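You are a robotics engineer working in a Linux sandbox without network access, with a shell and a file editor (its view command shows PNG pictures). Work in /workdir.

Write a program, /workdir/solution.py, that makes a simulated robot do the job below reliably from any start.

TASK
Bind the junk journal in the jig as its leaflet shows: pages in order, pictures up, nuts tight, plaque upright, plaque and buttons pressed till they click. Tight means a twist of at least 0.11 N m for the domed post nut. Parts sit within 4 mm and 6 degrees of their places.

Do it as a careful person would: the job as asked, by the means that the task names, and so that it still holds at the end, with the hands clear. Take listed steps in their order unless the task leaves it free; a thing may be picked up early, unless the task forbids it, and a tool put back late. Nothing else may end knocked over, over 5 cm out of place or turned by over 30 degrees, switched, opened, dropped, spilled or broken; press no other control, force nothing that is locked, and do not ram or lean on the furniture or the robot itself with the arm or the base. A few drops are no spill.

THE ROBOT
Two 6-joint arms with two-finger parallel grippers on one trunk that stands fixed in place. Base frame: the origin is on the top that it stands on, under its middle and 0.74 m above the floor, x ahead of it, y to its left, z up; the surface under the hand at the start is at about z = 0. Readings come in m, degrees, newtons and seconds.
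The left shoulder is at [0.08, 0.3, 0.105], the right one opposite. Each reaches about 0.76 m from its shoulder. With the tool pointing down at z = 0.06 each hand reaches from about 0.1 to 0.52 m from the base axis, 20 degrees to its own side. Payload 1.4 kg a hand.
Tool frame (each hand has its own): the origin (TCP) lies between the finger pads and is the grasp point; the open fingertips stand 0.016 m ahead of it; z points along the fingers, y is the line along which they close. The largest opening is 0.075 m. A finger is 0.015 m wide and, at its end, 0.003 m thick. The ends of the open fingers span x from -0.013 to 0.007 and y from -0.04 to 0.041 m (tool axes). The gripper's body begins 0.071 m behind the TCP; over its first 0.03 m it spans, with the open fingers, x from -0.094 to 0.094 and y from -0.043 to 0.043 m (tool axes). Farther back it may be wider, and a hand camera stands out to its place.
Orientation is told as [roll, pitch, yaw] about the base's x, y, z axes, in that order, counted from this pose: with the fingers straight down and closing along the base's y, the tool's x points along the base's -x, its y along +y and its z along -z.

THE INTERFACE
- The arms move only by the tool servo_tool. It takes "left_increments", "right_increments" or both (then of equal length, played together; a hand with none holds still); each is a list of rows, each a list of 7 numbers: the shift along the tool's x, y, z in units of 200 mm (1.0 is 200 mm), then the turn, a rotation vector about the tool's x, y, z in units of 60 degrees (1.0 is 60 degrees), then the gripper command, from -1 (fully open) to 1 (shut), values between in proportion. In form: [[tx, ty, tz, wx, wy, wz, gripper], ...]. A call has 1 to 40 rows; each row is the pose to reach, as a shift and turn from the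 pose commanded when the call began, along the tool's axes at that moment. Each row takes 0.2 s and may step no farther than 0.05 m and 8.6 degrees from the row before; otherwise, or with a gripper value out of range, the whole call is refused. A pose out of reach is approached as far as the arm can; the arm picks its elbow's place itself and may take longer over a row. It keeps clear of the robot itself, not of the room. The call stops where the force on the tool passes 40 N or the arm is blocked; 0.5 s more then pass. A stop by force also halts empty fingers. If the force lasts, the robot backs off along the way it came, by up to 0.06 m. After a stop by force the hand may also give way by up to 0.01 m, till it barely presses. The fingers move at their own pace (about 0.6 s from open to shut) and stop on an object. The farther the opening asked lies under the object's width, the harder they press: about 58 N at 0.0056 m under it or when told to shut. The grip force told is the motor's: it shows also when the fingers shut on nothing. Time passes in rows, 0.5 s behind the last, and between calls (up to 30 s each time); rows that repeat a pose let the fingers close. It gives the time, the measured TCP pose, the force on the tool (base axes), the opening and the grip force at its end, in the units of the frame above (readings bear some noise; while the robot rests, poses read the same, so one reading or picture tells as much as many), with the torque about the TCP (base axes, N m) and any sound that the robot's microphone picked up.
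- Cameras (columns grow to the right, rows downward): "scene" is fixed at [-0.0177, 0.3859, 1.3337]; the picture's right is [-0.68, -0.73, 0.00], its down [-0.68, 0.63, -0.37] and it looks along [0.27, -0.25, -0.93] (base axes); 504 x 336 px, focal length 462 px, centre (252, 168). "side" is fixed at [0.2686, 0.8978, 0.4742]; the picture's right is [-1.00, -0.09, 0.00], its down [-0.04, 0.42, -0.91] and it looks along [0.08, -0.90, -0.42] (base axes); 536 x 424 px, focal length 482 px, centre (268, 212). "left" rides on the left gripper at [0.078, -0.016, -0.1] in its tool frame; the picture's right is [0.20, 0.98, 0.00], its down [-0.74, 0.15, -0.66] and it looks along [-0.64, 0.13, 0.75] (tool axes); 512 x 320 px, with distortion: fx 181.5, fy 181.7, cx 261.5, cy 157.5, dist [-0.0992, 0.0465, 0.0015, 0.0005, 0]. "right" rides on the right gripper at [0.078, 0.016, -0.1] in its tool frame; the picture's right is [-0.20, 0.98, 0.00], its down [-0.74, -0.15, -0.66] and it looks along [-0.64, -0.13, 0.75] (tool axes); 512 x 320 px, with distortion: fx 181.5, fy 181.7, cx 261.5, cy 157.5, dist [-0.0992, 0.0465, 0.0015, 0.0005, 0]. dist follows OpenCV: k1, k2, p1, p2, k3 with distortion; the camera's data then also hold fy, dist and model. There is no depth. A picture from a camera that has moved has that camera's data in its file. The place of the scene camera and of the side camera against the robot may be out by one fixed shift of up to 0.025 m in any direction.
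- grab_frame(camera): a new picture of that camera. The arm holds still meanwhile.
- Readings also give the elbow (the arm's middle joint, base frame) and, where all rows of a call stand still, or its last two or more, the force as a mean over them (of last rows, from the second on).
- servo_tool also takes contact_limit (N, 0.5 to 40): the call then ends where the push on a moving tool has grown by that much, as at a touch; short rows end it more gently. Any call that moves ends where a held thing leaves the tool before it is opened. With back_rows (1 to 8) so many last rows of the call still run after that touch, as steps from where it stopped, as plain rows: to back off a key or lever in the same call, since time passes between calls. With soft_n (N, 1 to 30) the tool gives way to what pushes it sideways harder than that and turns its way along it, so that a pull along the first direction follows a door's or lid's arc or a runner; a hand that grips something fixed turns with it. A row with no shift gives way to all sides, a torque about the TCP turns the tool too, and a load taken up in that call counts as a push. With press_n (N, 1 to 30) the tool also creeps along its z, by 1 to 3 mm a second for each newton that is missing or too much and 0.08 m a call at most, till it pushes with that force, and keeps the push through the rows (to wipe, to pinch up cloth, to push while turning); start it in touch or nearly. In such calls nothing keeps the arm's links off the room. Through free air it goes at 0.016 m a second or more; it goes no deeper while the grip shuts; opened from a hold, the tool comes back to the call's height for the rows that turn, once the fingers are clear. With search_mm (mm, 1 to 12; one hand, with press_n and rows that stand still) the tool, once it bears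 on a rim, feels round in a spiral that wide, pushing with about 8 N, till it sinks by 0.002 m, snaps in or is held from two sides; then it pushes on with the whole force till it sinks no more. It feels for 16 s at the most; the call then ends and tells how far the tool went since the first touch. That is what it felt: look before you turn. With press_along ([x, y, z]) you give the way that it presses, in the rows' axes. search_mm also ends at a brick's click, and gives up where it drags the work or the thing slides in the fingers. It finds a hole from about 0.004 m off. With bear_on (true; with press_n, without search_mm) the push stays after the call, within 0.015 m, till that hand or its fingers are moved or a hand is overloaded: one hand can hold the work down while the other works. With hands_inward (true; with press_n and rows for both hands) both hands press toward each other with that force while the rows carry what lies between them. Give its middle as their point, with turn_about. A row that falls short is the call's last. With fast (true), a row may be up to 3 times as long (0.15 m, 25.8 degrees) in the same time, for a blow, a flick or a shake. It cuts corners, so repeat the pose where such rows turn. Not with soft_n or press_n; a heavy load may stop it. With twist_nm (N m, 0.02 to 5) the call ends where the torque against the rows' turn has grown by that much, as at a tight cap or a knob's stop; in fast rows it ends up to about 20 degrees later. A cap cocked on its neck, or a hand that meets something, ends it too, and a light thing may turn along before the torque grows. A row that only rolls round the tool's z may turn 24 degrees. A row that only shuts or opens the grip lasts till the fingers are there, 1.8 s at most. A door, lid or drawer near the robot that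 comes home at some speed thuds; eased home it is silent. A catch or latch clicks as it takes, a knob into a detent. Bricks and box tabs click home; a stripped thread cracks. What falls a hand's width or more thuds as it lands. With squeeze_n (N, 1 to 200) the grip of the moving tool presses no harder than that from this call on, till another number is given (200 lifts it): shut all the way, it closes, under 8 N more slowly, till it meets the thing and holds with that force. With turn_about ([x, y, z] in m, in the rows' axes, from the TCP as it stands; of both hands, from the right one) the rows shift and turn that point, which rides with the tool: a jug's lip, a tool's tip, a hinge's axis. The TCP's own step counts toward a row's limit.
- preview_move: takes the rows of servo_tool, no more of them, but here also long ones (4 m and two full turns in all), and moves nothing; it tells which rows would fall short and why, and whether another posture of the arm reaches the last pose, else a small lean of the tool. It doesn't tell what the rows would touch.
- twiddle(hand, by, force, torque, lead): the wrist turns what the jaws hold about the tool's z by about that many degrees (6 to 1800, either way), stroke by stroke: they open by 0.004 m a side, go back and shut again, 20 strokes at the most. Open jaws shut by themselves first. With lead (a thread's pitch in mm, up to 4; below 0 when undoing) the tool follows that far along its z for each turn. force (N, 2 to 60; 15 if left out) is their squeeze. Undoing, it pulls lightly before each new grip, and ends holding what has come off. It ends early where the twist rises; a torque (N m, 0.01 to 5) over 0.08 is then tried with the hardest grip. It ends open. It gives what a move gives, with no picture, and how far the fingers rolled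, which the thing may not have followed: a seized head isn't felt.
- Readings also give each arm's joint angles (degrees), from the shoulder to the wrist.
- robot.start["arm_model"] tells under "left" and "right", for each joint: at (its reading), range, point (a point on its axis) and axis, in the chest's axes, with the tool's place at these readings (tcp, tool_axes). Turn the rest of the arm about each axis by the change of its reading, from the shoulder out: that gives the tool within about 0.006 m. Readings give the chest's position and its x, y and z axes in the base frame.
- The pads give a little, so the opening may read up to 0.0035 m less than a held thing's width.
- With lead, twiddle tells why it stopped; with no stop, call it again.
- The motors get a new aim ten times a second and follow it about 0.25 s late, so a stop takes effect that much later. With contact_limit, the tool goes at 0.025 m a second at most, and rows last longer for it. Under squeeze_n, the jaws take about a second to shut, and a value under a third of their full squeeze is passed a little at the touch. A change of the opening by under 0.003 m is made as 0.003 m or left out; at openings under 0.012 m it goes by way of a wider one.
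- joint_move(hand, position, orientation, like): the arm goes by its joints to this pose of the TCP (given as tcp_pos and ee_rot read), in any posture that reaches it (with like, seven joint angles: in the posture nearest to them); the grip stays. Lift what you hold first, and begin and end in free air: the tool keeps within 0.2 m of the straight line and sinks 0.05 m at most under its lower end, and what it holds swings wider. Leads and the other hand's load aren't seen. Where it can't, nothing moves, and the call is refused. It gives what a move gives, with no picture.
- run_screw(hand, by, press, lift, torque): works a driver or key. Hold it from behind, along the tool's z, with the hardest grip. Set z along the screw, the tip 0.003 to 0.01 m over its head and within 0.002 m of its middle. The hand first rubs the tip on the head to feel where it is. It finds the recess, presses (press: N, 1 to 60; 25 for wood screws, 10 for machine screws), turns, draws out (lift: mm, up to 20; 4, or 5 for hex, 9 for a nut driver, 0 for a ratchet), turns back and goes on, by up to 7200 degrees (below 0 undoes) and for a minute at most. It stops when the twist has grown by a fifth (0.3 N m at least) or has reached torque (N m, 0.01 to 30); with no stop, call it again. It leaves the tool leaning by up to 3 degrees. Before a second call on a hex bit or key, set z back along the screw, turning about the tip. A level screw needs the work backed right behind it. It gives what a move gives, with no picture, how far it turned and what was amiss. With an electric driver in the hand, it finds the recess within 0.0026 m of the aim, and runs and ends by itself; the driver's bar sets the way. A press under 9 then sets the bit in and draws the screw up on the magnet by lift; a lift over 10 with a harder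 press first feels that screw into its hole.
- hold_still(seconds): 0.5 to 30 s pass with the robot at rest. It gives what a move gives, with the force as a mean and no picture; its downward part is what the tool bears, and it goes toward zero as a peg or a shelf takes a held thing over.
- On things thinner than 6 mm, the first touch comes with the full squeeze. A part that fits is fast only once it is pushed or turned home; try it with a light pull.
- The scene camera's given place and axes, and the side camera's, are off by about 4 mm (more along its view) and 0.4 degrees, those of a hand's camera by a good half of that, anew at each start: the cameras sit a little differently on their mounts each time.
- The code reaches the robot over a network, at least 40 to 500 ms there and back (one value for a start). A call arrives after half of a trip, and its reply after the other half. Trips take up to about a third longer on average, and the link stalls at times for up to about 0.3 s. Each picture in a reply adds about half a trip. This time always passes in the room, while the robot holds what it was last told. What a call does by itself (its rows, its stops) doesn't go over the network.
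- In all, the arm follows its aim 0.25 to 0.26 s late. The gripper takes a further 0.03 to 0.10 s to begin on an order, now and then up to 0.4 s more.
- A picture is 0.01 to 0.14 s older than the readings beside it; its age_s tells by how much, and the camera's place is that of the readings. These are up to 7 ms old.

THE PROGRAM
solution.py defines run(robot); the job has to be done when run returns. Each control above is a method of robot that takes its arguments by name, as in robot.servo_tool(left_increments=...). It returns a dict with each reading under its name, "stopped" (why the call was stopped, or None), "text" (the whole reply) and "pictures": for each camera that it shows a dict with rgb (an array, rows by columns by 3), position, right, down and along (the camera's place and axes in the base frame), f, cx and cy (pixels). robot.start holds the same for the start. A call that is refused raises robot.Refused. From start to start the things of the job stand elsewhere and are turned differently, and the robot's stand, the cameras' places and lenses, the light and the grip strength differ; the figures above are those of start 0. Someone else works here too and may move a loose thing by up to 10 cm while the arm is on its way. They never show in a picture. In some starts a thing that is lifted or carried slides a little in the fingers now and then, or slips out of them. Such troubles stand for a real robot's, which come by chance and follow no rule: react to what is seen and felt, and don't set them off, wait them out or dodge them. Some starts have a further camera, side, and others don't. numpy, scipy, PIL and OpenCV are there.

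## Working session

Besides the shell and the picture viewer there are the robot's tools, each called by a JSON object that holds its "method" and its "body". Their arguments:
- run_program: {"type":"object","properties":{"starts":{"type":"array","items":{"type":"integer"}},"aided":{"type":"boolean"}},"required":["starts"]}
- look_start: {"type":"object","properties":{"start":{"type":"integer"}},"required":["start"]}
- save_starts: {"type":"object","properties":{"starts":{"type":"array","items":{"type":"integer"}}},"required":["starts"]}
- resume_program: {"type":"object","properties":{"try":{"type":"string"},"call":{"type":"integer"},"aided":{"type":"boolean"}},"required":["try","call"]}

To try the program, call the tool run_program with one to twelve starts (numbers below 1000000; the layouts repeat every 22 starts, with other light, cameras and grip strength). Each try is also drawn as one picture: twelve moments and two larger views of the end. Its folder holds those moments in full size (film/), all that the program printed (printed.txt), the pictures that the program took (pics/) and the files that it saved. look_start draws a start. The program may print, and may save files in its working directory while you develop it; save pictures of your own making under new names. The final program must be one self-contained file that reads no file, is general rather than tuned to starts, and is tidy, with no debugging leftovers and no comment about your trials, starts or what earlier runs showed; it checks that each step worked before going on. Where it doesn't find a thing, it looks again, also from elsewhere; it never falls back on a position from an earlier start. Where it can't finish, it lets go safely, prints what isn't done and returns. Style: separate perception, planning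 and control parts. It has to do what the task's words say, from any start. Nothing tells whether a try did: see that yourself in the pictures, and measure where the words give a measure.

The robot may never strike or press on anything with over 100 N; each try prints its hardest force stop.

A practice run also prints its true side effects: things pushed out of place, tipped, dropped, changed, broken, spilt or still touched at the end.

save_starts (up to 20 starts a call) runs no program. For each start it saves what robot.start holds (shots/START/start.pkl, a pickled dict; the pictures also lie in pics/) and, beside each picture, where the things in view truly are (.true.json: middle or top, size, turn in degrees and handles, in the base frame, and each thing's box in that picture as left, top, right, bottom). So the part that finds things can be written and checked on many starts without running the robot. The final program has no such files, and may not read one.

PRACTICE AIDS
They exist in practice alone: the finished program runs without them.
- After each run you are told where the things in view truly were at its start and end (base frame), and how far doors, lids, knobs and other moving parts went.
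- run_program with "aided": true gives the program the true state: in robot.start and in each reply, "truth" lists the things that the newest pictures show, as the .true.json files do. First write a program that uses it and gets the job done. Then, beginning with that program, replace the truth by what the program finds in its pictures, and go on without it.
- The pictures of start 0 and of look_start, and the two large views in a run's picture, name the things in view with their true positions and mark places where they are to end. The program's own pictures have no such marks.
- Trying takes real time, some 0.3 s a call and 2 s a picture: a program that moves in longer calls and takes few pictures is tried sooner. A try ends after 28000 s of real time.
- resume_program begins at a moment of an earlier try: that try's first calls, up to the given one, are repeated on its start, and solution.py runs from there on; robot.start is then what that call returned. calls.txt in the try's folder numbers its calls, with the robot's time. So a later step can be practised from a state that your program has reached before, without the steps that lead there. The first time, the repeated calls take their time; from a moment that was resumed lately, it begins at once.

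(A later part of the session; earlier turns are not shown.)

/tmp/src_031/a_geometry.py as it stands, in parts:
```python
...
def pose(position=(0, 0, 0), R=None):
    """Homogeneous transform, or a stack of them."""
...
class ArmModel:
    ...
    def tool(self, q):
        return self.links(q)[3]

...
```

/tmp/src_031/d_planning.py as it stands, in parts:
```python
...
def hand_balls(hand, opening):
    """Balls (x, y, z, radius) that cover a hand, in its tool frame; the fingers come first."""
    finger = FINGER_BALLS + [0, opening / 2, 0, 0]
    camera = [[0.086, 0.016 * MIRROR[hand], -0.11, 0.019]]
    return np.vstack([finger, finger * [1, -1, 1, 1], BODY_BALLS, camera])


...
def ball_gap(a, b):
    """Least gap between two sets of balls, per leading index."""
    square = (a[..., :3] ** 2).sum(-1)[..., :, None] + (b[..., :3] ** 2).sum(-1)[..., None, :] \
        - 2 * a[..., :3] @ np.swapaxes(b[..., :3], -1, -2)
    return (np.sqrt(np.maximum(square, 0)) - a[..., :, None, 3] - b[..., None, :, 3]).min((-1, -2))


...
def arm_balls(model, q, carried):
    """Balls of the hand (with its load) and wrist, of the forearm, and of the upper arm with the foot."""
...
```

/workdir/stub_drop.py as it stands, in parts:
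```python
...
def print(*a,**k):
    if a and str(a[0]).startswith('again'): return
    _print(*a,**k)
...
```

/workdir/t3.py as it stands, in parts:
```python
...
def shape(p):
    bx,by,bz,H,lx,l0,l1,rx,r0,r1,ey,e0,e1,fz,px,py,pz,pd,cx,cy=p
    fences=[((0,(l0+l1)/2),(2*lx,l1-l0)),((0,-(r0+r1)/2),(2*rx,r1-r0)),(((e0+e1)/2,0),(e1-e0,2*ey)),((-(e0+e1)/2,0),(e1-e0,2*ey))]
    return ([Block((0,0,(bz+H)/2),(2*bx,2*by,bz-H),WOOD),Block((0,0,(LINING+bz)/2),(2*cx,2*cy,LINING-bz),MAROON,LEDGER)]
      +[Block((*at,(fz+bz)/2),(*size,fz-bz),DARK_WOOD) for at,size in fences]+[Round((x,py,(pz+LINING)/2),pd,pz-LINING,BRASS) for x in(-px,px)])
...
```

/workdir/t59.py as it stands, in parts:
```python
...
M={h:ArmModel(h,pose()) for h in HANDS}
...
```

```bash
cd /workdir && cat > t61.py <<'E'
from t59 import *
S=[];L=[]
for hand,Q,k,why,s,a in rows:
    if k is None: S+=[(hand,q) for q in Q[13:][::-1][:9:4]];L+=[1]*len(Q[13:][::-1][:9:4])
    elif 'body' in why and k>13: S+=[(hand,Q[k-1]),(hand,Q[k])];L+=[1,-1]
L=np.array(L);O=[];I=[];Fo=[]
for h,q in S:
    o,f,i=arm_balls(M[h],q,hand_balls(h,.03));mir=np.array([1,-MIRROR[h],1,1]);O.append(o*mir);I.append(i*mir);Fo.append(f*mir)
O,I,Fo=map(np.array,(O,I,Fo));n=O.shape[1]-3
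up=np.array([ball_gap(O[:,:n],I[:,k:k+1]) for k in range(6)]).T
def comps(p):
    return np.stack([Box(pose((.06+p[0],.3,0)),p[1:4]).gap(O)-p[4],
      ball_gap(O,np.broadcast_to(np.array([[.06,.3,.02,p[5]],[.06,.3,.06,p[6]]]),(len(O),2,4))),
      (up-p[7:13]).min(1),
      Box(pose(),(p[13],p[14],.065)).gap(O)-p[15],Box(pose((-.1,0,.5)),(p[16],p[17],.5)).gap(O)],1)
def res(p):
    g=comps(p).min(1);return np.r_[np.maximum(0.001-L*g,0)*1e3,(p-p0)*30]
p0=np.array([0,.037,.1,.02,.015,.05,.05,*[.01]*6,.05,.05,0,.133,.035])
r=least_squares(res,p0,loss='soft_l1',x_scale=.01);p=r.x;print((p*1e3).round())
C=comps(p);g=C.min(1)
for c in range(5):
    m=C.argmin(1)==c
    print(c,'stop',(m&(L<0)).sum(),(np.percentile(g[m&(L<0)],[50,75,90,97,100])*1e3).round(1),'free',(np.percentile(g[m&(L>0)],[0,3,10,25])*1e3).round(1))
m=(L<0)&(g>.012)
for k in np.flatnonzero(m)[::3][:12]:
    T=M[S[k][0]].tool(S[k][1]);print(round(g[k]*1e3),C[k].argmin(),S[k][0][0],S[k][1].round().astype(int),T[:3,3].round(2),T[:3,2].round(1),T[:3,0].round(1))
E
python t61.py
```

```text
[   3.   16.   88.   47.   19.   25.   44.    7.    2.   -7.  -35.   10.   10.   60. -119.  -13.  118.   17.]
0 stop 308 [-1.2  1.6  3.8  5.9  9.7] free [-17.4  -7.6  -4.7  -0.4]
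1 stop 5 [-1.5 -1.2  1.   2.   2.4] free [-2.7 -1.4  1.3  2.5]
2 stop 524 [-1.3  1.1  3.5  5.1  9.5] free [-11.8  -4.3  -1.8   1.2]Traceback (most recent call last):
  File "/workdir/t61.py", line 23, in <module>
    print(c,'stop',(m&(L<0)).sum(),(np.percentile(g[m&(L<0)],[50,75,90,97,100])*1e3).round(1),'free',(np.percentile(g[m&(L>0)],[0,3,10,25])*1e3).round(1))
                                    ~~~~~~~~~~~~~^^^^^^^^^^^^^^^^^^^^^^^^^^^^^^
    return _quantile_unchecked(
        a, q, axis, out, overwrite_input, method, keepdims, weights)
    return _ureduce(a,
                    func=_quantile_ureduce_func,
    ...<5 lines>...
                    overwrite_input=overwrite_input,
                    method=method)
    r = func(a, **kwargs)
    result = _quantile(arr,
                       quantiles=q,
    ...<2 lines>...
                       out=out,
                       weights=wgt)
    slices_having_nans = np.isnan(arr[-1, ...])
                                  ~~~^^^^^^^^^
IndexError: index -1 is out of bounds for axis 0 with size 0
```

```bash
cd /workdir && wc -l src/*.py && cat build.py && cat stub_full.py
```

```text
   274 src/a_geometry.py
   414 src/b_vision.py
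   148 src/c_things.py
   344 src/c_things_small.py
   172 src/d_planning.py
   322 src/e_plans.py
   341 src/e_plans_small.py
   250 src/f_control.py
   110 src/g_task.py
   258 src/h_sheets.py
   343 src/i_parts.py
    22 src/z_run.py
  2998 total
"""concatenates src/*.py without the #DBG lines into solution.py"""
import glob,re,sys
parts=[]
for f in sorted(glob.glob('/workdir/src/*.py')):
    parts.append(''.join(l for l in open(f) if not l.rstrip().endswith('#DBG')).strip('\n'))
s='\n\n\n'.join(parts)+'\n'
compile(s,'solution.py','exec')
assert not re.search(r'\b(note|show|show_view)\(|DEV|DBG',s),re.findall(r'.*(?:\b(?:note|show|show_view)\(|DEV|DBG).*',s)
open(sys.argv[1] if len(sys.argv)>1 else '/workdir/solution.py','w').write(s);print(len(s.splitlines()),'lines')
import os;os.environ['OPENBLAS_NUM_THREADS']='1'
import sys;sys.path.insert(0,'/workdir')
import dev
DEV={}
dev.load(globals());cv2.setNumThreads(1)
whole=run
def main(robot):
    DEV['checkpoint']=lambda state,tag:dev.save(globals(),robot,state,tag)
    whole(robot)
def run(robot): dev.harness(globals(),robot,main)
```

```bash
cd /workdir && cat src/a_geometry.py && cat src/d_planning.py
```

```text
import itertools
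from collections import Counter
from contextlib import suppress
from typing import NamedTuple

import cv2
import numpy as np
from scipy import ndimage
from scipy.optimize import least_squares, linprog
from scipy.spatial.transform import Rotation

# =============================================================================
# Geometry
# =============================================================================

X, Y, Z = np.eye(3)
HANDS = ("left", "right")


class Trouble(Exception):
    """A step did not work."""


class Stop(Trouble):
    """The robot ended a move early."""


def other(hand):
    return "right" if hand == "left" else "left"


def norm(v):
    return float(np.linalg.norm(v))


def unit(v):
    v = np.asarray(v, float)
    return v / np.linalg.norm(v, axis=-1, keepdims=True)


def rotation(vector):
    return cv2.Rodrigues(np.asarray(vector, float))[0]


def rotation_vector(R):
    return Rotation.from_matrix(R).as_rotvec()


def turn(axis, degrees):
    return rotation(unit(axis) * np.radians(degrees))


def turns(axis, degrees):
    """Stack of rotations about the coordinate axis 0, 1 or 2."""
    a = np.radians(degrees)
    i, j = (axis + 1) % 3, (axis + 2) % 3
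    R = np.zeros(np.shape(a) + (3, 3))
    R[..., axis, axis] = 1
    R[..., i, i] = R[..., j, j] = np.cos(a)
    R[..., j, i] = np.sin(a)
    R[..., i, j] = -R[..., j, i]
    return R


def pose(position=(0, 0, 0), R=None):
    """Homogeneous transform, or a stack of them."""
    position = np.asarray(position, float)
    R = np.eye(3) if R is None else R
    T = np.zeros(np.broadcast_shapes(position.shape[:-1], R.shape[:-2]) + (4, 4))
    T[..., :3, :3], T[..., :3, 3], T[..., 3, 3] = R, position, 1
    return T


def inverse(T):
    Rt = np.swapaxes(T[..., :3, :3], -1, -2)
    return pose(-(Rt @ T[..., :3, 3:])[..., 0], Rt)


def apply(T, points):
    return np.asarray(points, float) @ T[:3, :3].T + T[:3, 3]


def shifted(T, vector):
    """T moved along the base axes."""
    return pose(vector) @ T


def nudge(step):
    """Small motion from a shift (m) and a rotation vector (rad)."""
    return pose(step[:3], rotation(step[3:]))


def difference(A, B):
    """Shift and rotation vector that lead from A to B, in A's axes."""
    D = inverse(A) @ B
    return np.r_[D[:3, 3], rotation_vector(D[:3, :3])]


def apart(A, B):
    """Distance (m) and angle (degrees) between two poses."""
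    d = difference(A, B)
    return norm(d[:3]), float(np.degrees(norm(d[3:])))


def yaw_of(T):
    return float(np.degrees(np.arctan2(T[1, 0], T[0, 0])))


def flat_pose(position, yaw):
    return pose(position, turn(Z, yaw))


def wrap(degrees, period=360.0):
    return (degrees + period / 2) % period - period / 2


# =============================================================================
# The arms
# =============================================================================

TOOL_DOWN = np.diag([-1.0, 1.0, -1.0])
JOINT_RANGE = np.array([[-148, 173], [-88, 118], [2, 175], [-88, 88], [2, 178], [-118, 118]], float)
MIRROR = {"left": -1, "right": 1}
UPPER_ARM = 0.264
FOREARM = np.array([0.245, 0.0, 0.06])
WRIST_LINK = 0.074
WRIST_TO_TCP = np.array([0.044, 0.0, 0.1662])
FLANGE = np.array([[0, 0, 1.0], [0, 1, 0], [-1, 0, 0]])
FINGER_REACH = 0.016
MAX_OPENING = 0.075


def arm_base(hand):
    return np.array([0.06, -0.3 * MIRROR[hand], 0.105])


def link_poses(hand, q):
    """Poses of upper arm, forearm, wrist link and tool for joint angles (..., 6)."""
    q, s = np.asarray(q, float), MIRROR[hand]
    swing = turns(2, s * q[..., 0])
    upper = pose(arm_base(hand) + 0.02 * swing[..., 0], swing @ turns(1, q[..., 1]))
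    fore = upper @ pose([0, 0, UPPER_ARM], turns(1, q[..., 2] - 90))
    wrist = fore @ pose(FOREARM, turns(1, q[..., 3]))
    roll = turns(2, -s * (q[..., 4] - 90)) @ turns(0, s * q[..., 5]) @ FLANGE
    return upper, fore, wrist, wrist @ pose([WRIST_LINK, 0, 0], roll) @ pose(WRIST_TO_TCP)


def forward(hand, q):
    return link_poses(hand, q)[3]


def joint_axes(hand, q):
    """Direction of each joint's axis and a point on it, both (..., 6, 3)."""
    s = MIRROR[hand]
    upper, fore, wrist, tool = link_poses(hand, q)
    centre = tool[..., :3, 3] - tool[..., :3, :3] @ WRIST_TO_TCP
    level = upper[..., :3, 1]
    axes = [0 * level + s * Z, level, level, level, -s * wrist[..., :3, 2], s * tool[..., :3, 2]]
    points = [0 * level + arm_base(hand), upper[..., :3, 3], fore[..., :3, 3], wrist[..., :3, 3], centre, centre]
    return np.stack(axes, -2), np.stack(points, -2)


def jacobian(hand, q, point=None):
    """Shift of a point on the tool (m) and its turn (rad), in base axes, per degree of each joint."""
    axes, points = joint_axes(hand, q)
    point = forward(hand, q)[:3, 3] if point is None else point
    return np.radians(np.c_[np.cross(axes, point - points), axes].T)


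def weight_torques(hand, q):
    """Torque (N m) that the arm's own weight puts on each joint."""
    upper, fore, wrist, tool = link_poses(hand, q)
    axes, points = joint_axes(hand, q)
    torques = np.zeros(np.shape(q))
    for T, centre, mass, joints in ((upper, (0, 0, 0.13), 1.5, 2), (fore, (0.12, 0, 0.055), 1.0, 3),
                                    (wrist, (0.06, 0, 0.05), 0.5, 4), (tool, (-0.044, 0, -0.16), 0.4, 5),
                                    (tool, (-0.03, 0, -0.09), 0.6, 6)):
        lever = (T[..., :3, :3] @ centre + T[..., :3, 3])[..., None, :] - points
        torques[..., :joints] += (np.cross(lever, -9.81 * mass * Z) * axes).sum(-1)[..., :joints]
    return torques


def joints_for(hand, T):
    """Joint angles (..., 6) that give the tool pose T; NaN where it is too far."""
    s, R = MIRROR[hand], T[..., :3, :3]
    w = T[..., :3, 3] - R @ WRIST_TO_TCP - arm_base(hand)
    swing = np.degrees(np.arctan2(w[..., 1], w[..., 0]))
    M = turns(2, -swing) @ R @ FLANGE.T
    pitch = np.arctan2(-M[..., 2, 0], M[..., 0, 0])
    yaw = np.degrees(np.arcsin(np.clip(M[..., 1, 0], -1, 1)))
    roll = np.degrees(np.arctan2(-M[..., 1, 2], M[..., 1, 1]))
    r = np.hypot(w[..., 0], w[..., 1]) - 0.02 - WRIST_LINK * np.cos(pitch)
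    h = w[..., 2] + WRIST_LINK * np.sin(pitch)
    fore = norm(FOREARM)
    cosine = (r * r + h * h - UPPER_ARM ** 2 - fore ** 2) / (2 * UPPER_ARM * fore)
    bend = np.arccos(np.where(np.abs(cosine) < 1, cosine, np.nan))
    lean = np.degrees(np.arctan2(r, h) - np.arctan2(fore * np.sin(bend), UPPER_ARM + fore * np.cos(bend)))
    elbow = np.degrees(bend + np.arctan2(FOREARM[2], FOREARM[0]))
    flex = wrap(np.degrees(pitch) - lean - elbow + 90)
    return np.stack([s * swing, lean, elbow, flex, 90 - s * yaw, s * roll], -1)


def joint_room(q):
    """Degrees left to the nearest joint stop, to the stretched elbow, or till the wrist is over the arm's foot."""
    low = np.maximum(JOINT_RANGE[:, 0], [-180, -180, 20, -180, -180, -180])
    lean, fore, wrist = np.radians(np.moveaxis(np.cumsum(q[..., 1:4], -1) - [0, 90, 90], -1, 0))
    radius = UPPER_ARM * np.sin(lean) + FOREARM[0] * np.cos(fore) + FOREARM[2] * np.sin(fore) + WRIST_LINK * np.cos(wrist)
    room = np.minimum(np.minimum(q - low, JOINT_RANGE[:, 1] - q).min(-1), 300 * (radius - 0.05))
    return np.nan_to_num(room, nan=-99.0)


def joints_read(hand, reply):
    """Joint angles from a reply, made finer with the tool's pose as it reads."""
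    q = np.delete(np.array(reply[hand + "_joint angles"], float), 2)
    T = forward(hand, q)
    R = Rotation.from_euler("xyz", reply[hand + "_ee_rot"], degrees=True).as_matrix() @ TOOL_DOWN
    weights = np.repeat([1000, 57.3], 3)
    error = weights * np.r_[reply[hand + "_tcp_pos"] - T[:3, 3], rotation_vector(R @ T[:3, :3].T)]
    A = weights[:, None] * jacobian(hand, q)
    return q + np.linalg.solve(A.T @ A + np.eye(6), A.T @ error)


class ArmModel:
    """How an arm truly stands at its readings, learnt from the places where its camera is found to be."""

    DOUBT = np.array([[0.012, 0.012, 0.004, 0.007, 0.017, 0.009],  # pose of the arm's foot
                      [1.0, 0.6, 0.6, 2.0, 1.5, 2.0],  # zero of each joint
                      [0.0, 0.05, 0.12, 0.3, 0.2, 0.2],  # give per N m
                      [0.0, 0.15, 0.1, 0.15, 0.15, 0.15],  # play that the weight takes up
                      [0.003, 0.003, 0.003, 0.006, 0.006, 0.006]])  # seat of the camera

    def __init__(self, hand, told_mount):
        self.hand, self.told_mount, self.sightings = hand, told_mount, []
        self.pinch_middle, self.pinch_weight = 0.0, 8.0
        self.use(np.zeros(self.DOUBT.size))

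    def use(self, x):
        self.x = x
        foot, self.zero, self.give, self.play, seat = x.reshape(self.DOUBT.shape) * self.DOUBT
        self.foot = pose(arm_base(self.hand)) @ nudge(foot) @ pose(-arm_base(self.hand))
        self.mount = self.told_mount @ nudge(seat)

    def bend(self, q):
        torques = weight_torques(self.hand, q)
        return self.zero + self.give * torques + self.play * np.tanh(torques / 0.05)

    def links(self, q):
        return [self.foot @ T for T in link_poses(self.hand, q + self.bend(q))]

    def tool(self, q):
        return self.links(q)[3]

    def joints(self, T):
        """The readings at which the tool truly stands at T."""
        true = joints_for(self.hand, inverse(self.foot) @ T)
        return true - self.bend(true - self.zero)

    def learn(self, q, camera, landmark):
        """Takes in that at readings q the camera stood so, as measured on a landmark with the given pose."""
        self.sightings.append((q, inverse(camera) @ landmark, inverse(landmark)))
        readings, seen, back = (np.array(part) for part in zip(*self.sightings))

        def misses(x):
            self.use(x)
            D = back @ self.tool(readings) @ self.mount @ seen
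            miss = np.c_[D[:, :3, 3] / 0.0007, rotation_vector(D[:, :3, :3]) / 0.005].ravel()
            return np.r_[miss / (1 + (miss / 2) ** 2) ** 0.25, x]

        self.use(least_squares(misses, self.x, method="lm", xtol=1e-4, ftol=1e-5).x)

    def learn_pinch(self, middle, weight):
        """Takes in where along the tool's y the middle of a held thing was seen, and how surely."""
        self.pinch_weight += weight
        self.pinch_middle += weight / self.pinch_weight * (middle - self.pinch_middle)
# =============================================================================
# Planning: collision model and paths
# =============================================================================

FINGER_BALLS = np.array([
    [0.000, 0.000, 0.011, 0.005], [-0.007, 0.000, 0.010, 0.005], [0.001, 0.000, -0.003, 0.006],
    [-0.014, 0.000, -0.004, 0.006], [0.000, 0.001, -0.017, 0.007], [-0.023, 0.001, -0.015, 0.007],
    [-0.002, 0.004, -0.032, 0.009], [-0.020, 0.004, -0.032, 0.009], [-0.038, 0.003, -0.029, 0.009],
    [-0.058, 0.006, -0.043, 0.011], [-0.006, 0.011, -0.051, 0.014], [-0.032, 0.011, -0.051, 0.014],
    [-0.083, 0.008, -0.051, 0.013]])
TIP_BALLS = np.array([[x, radius, z, radius] for z, radius, back in ((0.0145, 0.0015, -0.0065), (0.008, 0.002, -0.0125),
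                                                                     (0.0, 0.0022, -0.019), (-0.009, 0.0025, -0.028))
                      for x in np.linspace(back, 0.007 - radius, 4)])
BODY_BALLS = np.array(
    [[x, y, -0.083, 0.019] for x in (-0.075, -0.04, -0.005) for y in (-0.024, 0.024)]
    + [[-0.044, 0, -0.11, 0.032], [-0.044, 0, -0.14, 0.031], [-0.044, 0, -0.17, 0.033], [-0.083, 0, -0.105, 0.018],
       [0.0, 0, -0.122, 0.011], [0.027, 0, -0.12, 0.011], [0.054, 0, -0.117, 0.012]])
WRIST_BALLS = np.array([[0, 0, 0, 0.04], [0.037, 0, 0.02, 0.035], [WRIST_LINK, 0, 0.068, 0.042]])
FOREARM_BALLS = np.array([[x, 0, 0.06, 0.034] for x in np.linspace(0, 0.21, 6)] + [[0, 0, 0.02, 0.05]])
UPPER_ARM_BALLS = np.array([[0, 0, z, 0.038] for z in np.linspace(0, 0.22, 6)])
NO_BALLS = np.zeros((0, 4))


def hand_balls(hand, opening):
    """Balls (x, y, z, radius) that cover a hand, in its tool frame; the fingers come first."""
    finger = FINGER_BALLS + [0, opening / 2, 0, 0]
    camera = [[0.086, 0.016 * MIRROR[hand], -0.11, 0.019]]
    return np.vstack([finger, finger * [1, -1, 1, 1], BODY_BALLS, camera])


def fine_hand_balls(hand, *openings):
    """The same with the fingertips as slender as they are, at each of the openings."""
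    fingers = np.vstack([TIP_BALLS + [0, opening / 2, 0, 0] for opening in openings])
    rest = hand_balls(hand, max(openings))
    return np.vstack([fingers, fingers * [1, -1, 1, 1], rest[rest[:, 2] < -0.01]])


def placed(T, balls):
    """Balls carried by the pose or poses T."""
    centres = balls[:, :3] @ np.swapaxes(T[..., :3, :3], -1, -2) + T[..., None, :3, 3]
    return np.concatenate([centres, np.broadcast_to(balls[:, 3:], centres.shape[:-1] + (1,))], -1)


def ball_gap(a, b):
    """Least gap between two sets of balls, per leading index."""
    square = (a[..., :3] ** 2).sum(-1)[..., :, None] + (b[..., :3] ** 2).sum(-1)[..., None, :] \
        - 2 * a[..., :3] @ np.swapaxes(b[..., :3], -1, -2)
    return (np.sqrt(np.maximum(square, 0)) - a[..., :, None, 3] - b[..., None, :, 3]).min((-1, -2))


class Box:
    """An obstacle: pose of its middle and its half sizes."""

    def __init__(self, T, half):
        self.T, self.half = T, np.asarray(half, float)

    def gap(self, balls):
        d = np.abs((balls[..., :3] - self.T[:3, 3]) @ self.T[:3, :3]) - self.half
        outside = np.sqrt((np.maximum(d, 0) ** 2).sum(-1))
        return (outside + np.minimum(d.max(-1), 0) - balls[..., 3]).min(-1)


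def arm_balls(model, q, carried):
    """Balls of the hand (with its load) and wrist, of the forearm, and of the upper arm with the foot."""
    upper, fore, wrist, tool = model.links(q)
    foot = placed(model.foot, np.array([[*arm_base(model.hand)[:2], z, 0.04] for z in (0.02, 0.06)]))
    inner = placed(upper, UPPER_ARM_BALLS)
    inner = np.concatenate([inner, np.broadcast_to(foot, inner.shape[:-2] + foot.shape)], -2)
    return np.concatenate([placed(tool, carried), placed(wrist, WRIST_BALLS)], -2), placed(fore, FOREARM_BALLS), inner


class Space:
    """The room in which one arm moves: boxes, the other arm, and the arm itself."""

    def __init__(self, model, carried, boxes, other_balls=None, own_gap=0.016):
        self.model, self.carried, self.boxes, self.other_balls, self.own_gap = model, carried, boxes, other_balls, own_gap

    def gaps(self, q):
        """Clearance (m) to each obstacle for postures q (n, 6), as an array (n, obstacles)."""
        outer, fore, inner = arm_balls(self.model, np.nan_to_num(q), self.carried)
        moving = np.concatenate([outer, fore, inner[..., 2:len(UPPER_ARM_BALLS), :]], -2)
        gaps = [box.gap(moving) for box in self.boxes]
        gaps.append(ball_gap(outer, inner) - self.own_gap)
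        gaps.append(ball_gap(outer[..., :len(self.carried), :], fore[..., :-3, :]))
        if self.other_balls is not None:
            gaps.append(ball_gap(moving, self.other_balls))
        return np.stack(gaps, -1)

    def clearance(self, q):
        return np.where(joint_room(q) > 0, self.gaps(q).min(-1), -1.0)

    def route(self, start, goal, margin=0.025):
        """Postures that lead from start to goal; the margin shrinks only as far as the two ends demand."""
        ends = np.array([start, goal])
        end_gaps, end_tools = self.gaps(ends) - 0.002, self.model.tool(ends)

        def free(q):
            tools = self.model.tool(q)
            need = np.full((len(q), end_gaps.shape[1]), margin)
            for gap, tool in zip(end_gaps, end_tools):
                away = np.linalg.norm(tools[:, :3, 3] - tool[:3, 3], axis=1)
                need = np.minimum(need, gap + 0.2 * np.maximum(away - 0.02, 0)[:, None])
            return (self.gaps(q) >= need).all(1) & (joint_room(q) > min(2, joint_room(ends).min() - 1))

        def leg(a, b):
            steps = int(np.abs((b - a) * [1, 1, 1, 0.7, 0.6, 0.4]).max() / 1.5) + 2
            return a + (b - a) * np.linspace(0, 1, steps)[1:, None]

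        def open_between(a, b):
            q = leg(a, b)
            return free(q[len(q) // 2::6]).all() and free(q).all()

        way = [start, goal] if open_between(start, goal) else self.grow_trees(start, goal, leg, free)
        short, i = [way[0]], 0
        while i < len(way) - 1:
            i = next(j for j in range(len(way) - 1, i, -1) if j == i + 1 or open_between(way[i], way[j]))
            short.append(way[i])
        return short

    def paced(self, way):
        """One posture for each row along the way; the rows are short where things are near."""
        q = np.vstack([way[0]] + [np.linspace(a, b, int(np.abs(b - a).max()) + 2)[1:] for a, b in zip(way, way[1:])])
        tools = self.model.tool(q)
        steps = inverse(tools[:-1]) @ tools[1:]
        shift, angle = np.linalg.norm(steps[:, :3, 3], axis=1), np.linalg.norm(rotation_vector(steps[:, :3, :3]), axis=1)
        longest = np.clip(0.6 * ndimage.minimum_filter1d(self.gaps(q[1:]).min(1), 7), 0.009, 0.045)
        cost = np.max([(shift + 0.08 * angle) / longest, shift / 0.035, np.degrees(angle) / 6,
                       np.abs(np.diff(q, axis=0)).max(1) / 9], axis=0)
        total = np.r_[0, np.cumsum(cost + 1e-9)]
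        marks = np.r_[np.linspace(0, total[-1], int(total[-1]) + 2)[1:-1], total[-1] - min(0.2, total[-1] / 4), total[-1]]
        return np.stack([np.interp(marks, total, column) for column in q.T], 1)

    def grow_trees(self, start, goal, leg, free):
        """Two random trees, grown from both ends till they meet."""
        rng = np.random.default_rng(0)
        trees = [([start], [-1]), ([goal], [-1])]
        low, high = JOINT_RANGE[:, 0] + [60, 30, 25, 5, 8, 4], JOINT_RANGE[:, 1] - [80, 40, 15, 3, 8, 4]

        def extend(tree, target):
            nodes, parents = tree
            near = int(np.argmin(np.linalg.norm((np.array(nodes) - target) * [1, 1, 1, 0.6, 0.5, 0.3], axis=1)))
            q = leg(nodes[near], target)
            good = free(q)
            count = len(q) if good.all() else int(np.argmin(good)) - 1
            if count > 0:
                nodes.append(q[count - 1])
                parents.append(near)
            return count > 0, count == len(q)

        def branch(tree):
            nodes, parents = tree
            way, i = [], len(nodes) - 1
            while i >= 0:
                way.append(nodes[i])
                i = parents[i]
            return way

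        for n in range(1200):
            a, b = trees[n % 2], trees[1 - n % 2]
            centre = a[0][rng.integers(len(a[0]))] if n % 3 else start + (goal - start) * rng.random()
            spread = min(8 + n / 2, 40) * np.array([0.7, 1, 1, 1, 1, 0.8])
            if extend(a, np.clip(centre + rng.normal(size=6) * spread, low, high))[0] and extend(b, a[0][-1])[1]:
                return branch(trees[0])[::-1] + branch(trees[1])[1:]
        raise Trouble(f"no free way for the {self.model.hand} arm")


def straight_way(model, start, T, step):
    """Postures that take the tool straight from where it is at `start` to T."""
    origin = model.tool(start)
    d = difference(origin, T)
    count = int(max(norm(d[:3]) / step, norm(d[3:]) / min(8 * step, 0.1))) + 1
    return model.joints(np.array([origin @ nudge(d * n / count) for n in range(1, count + 1)]))
```

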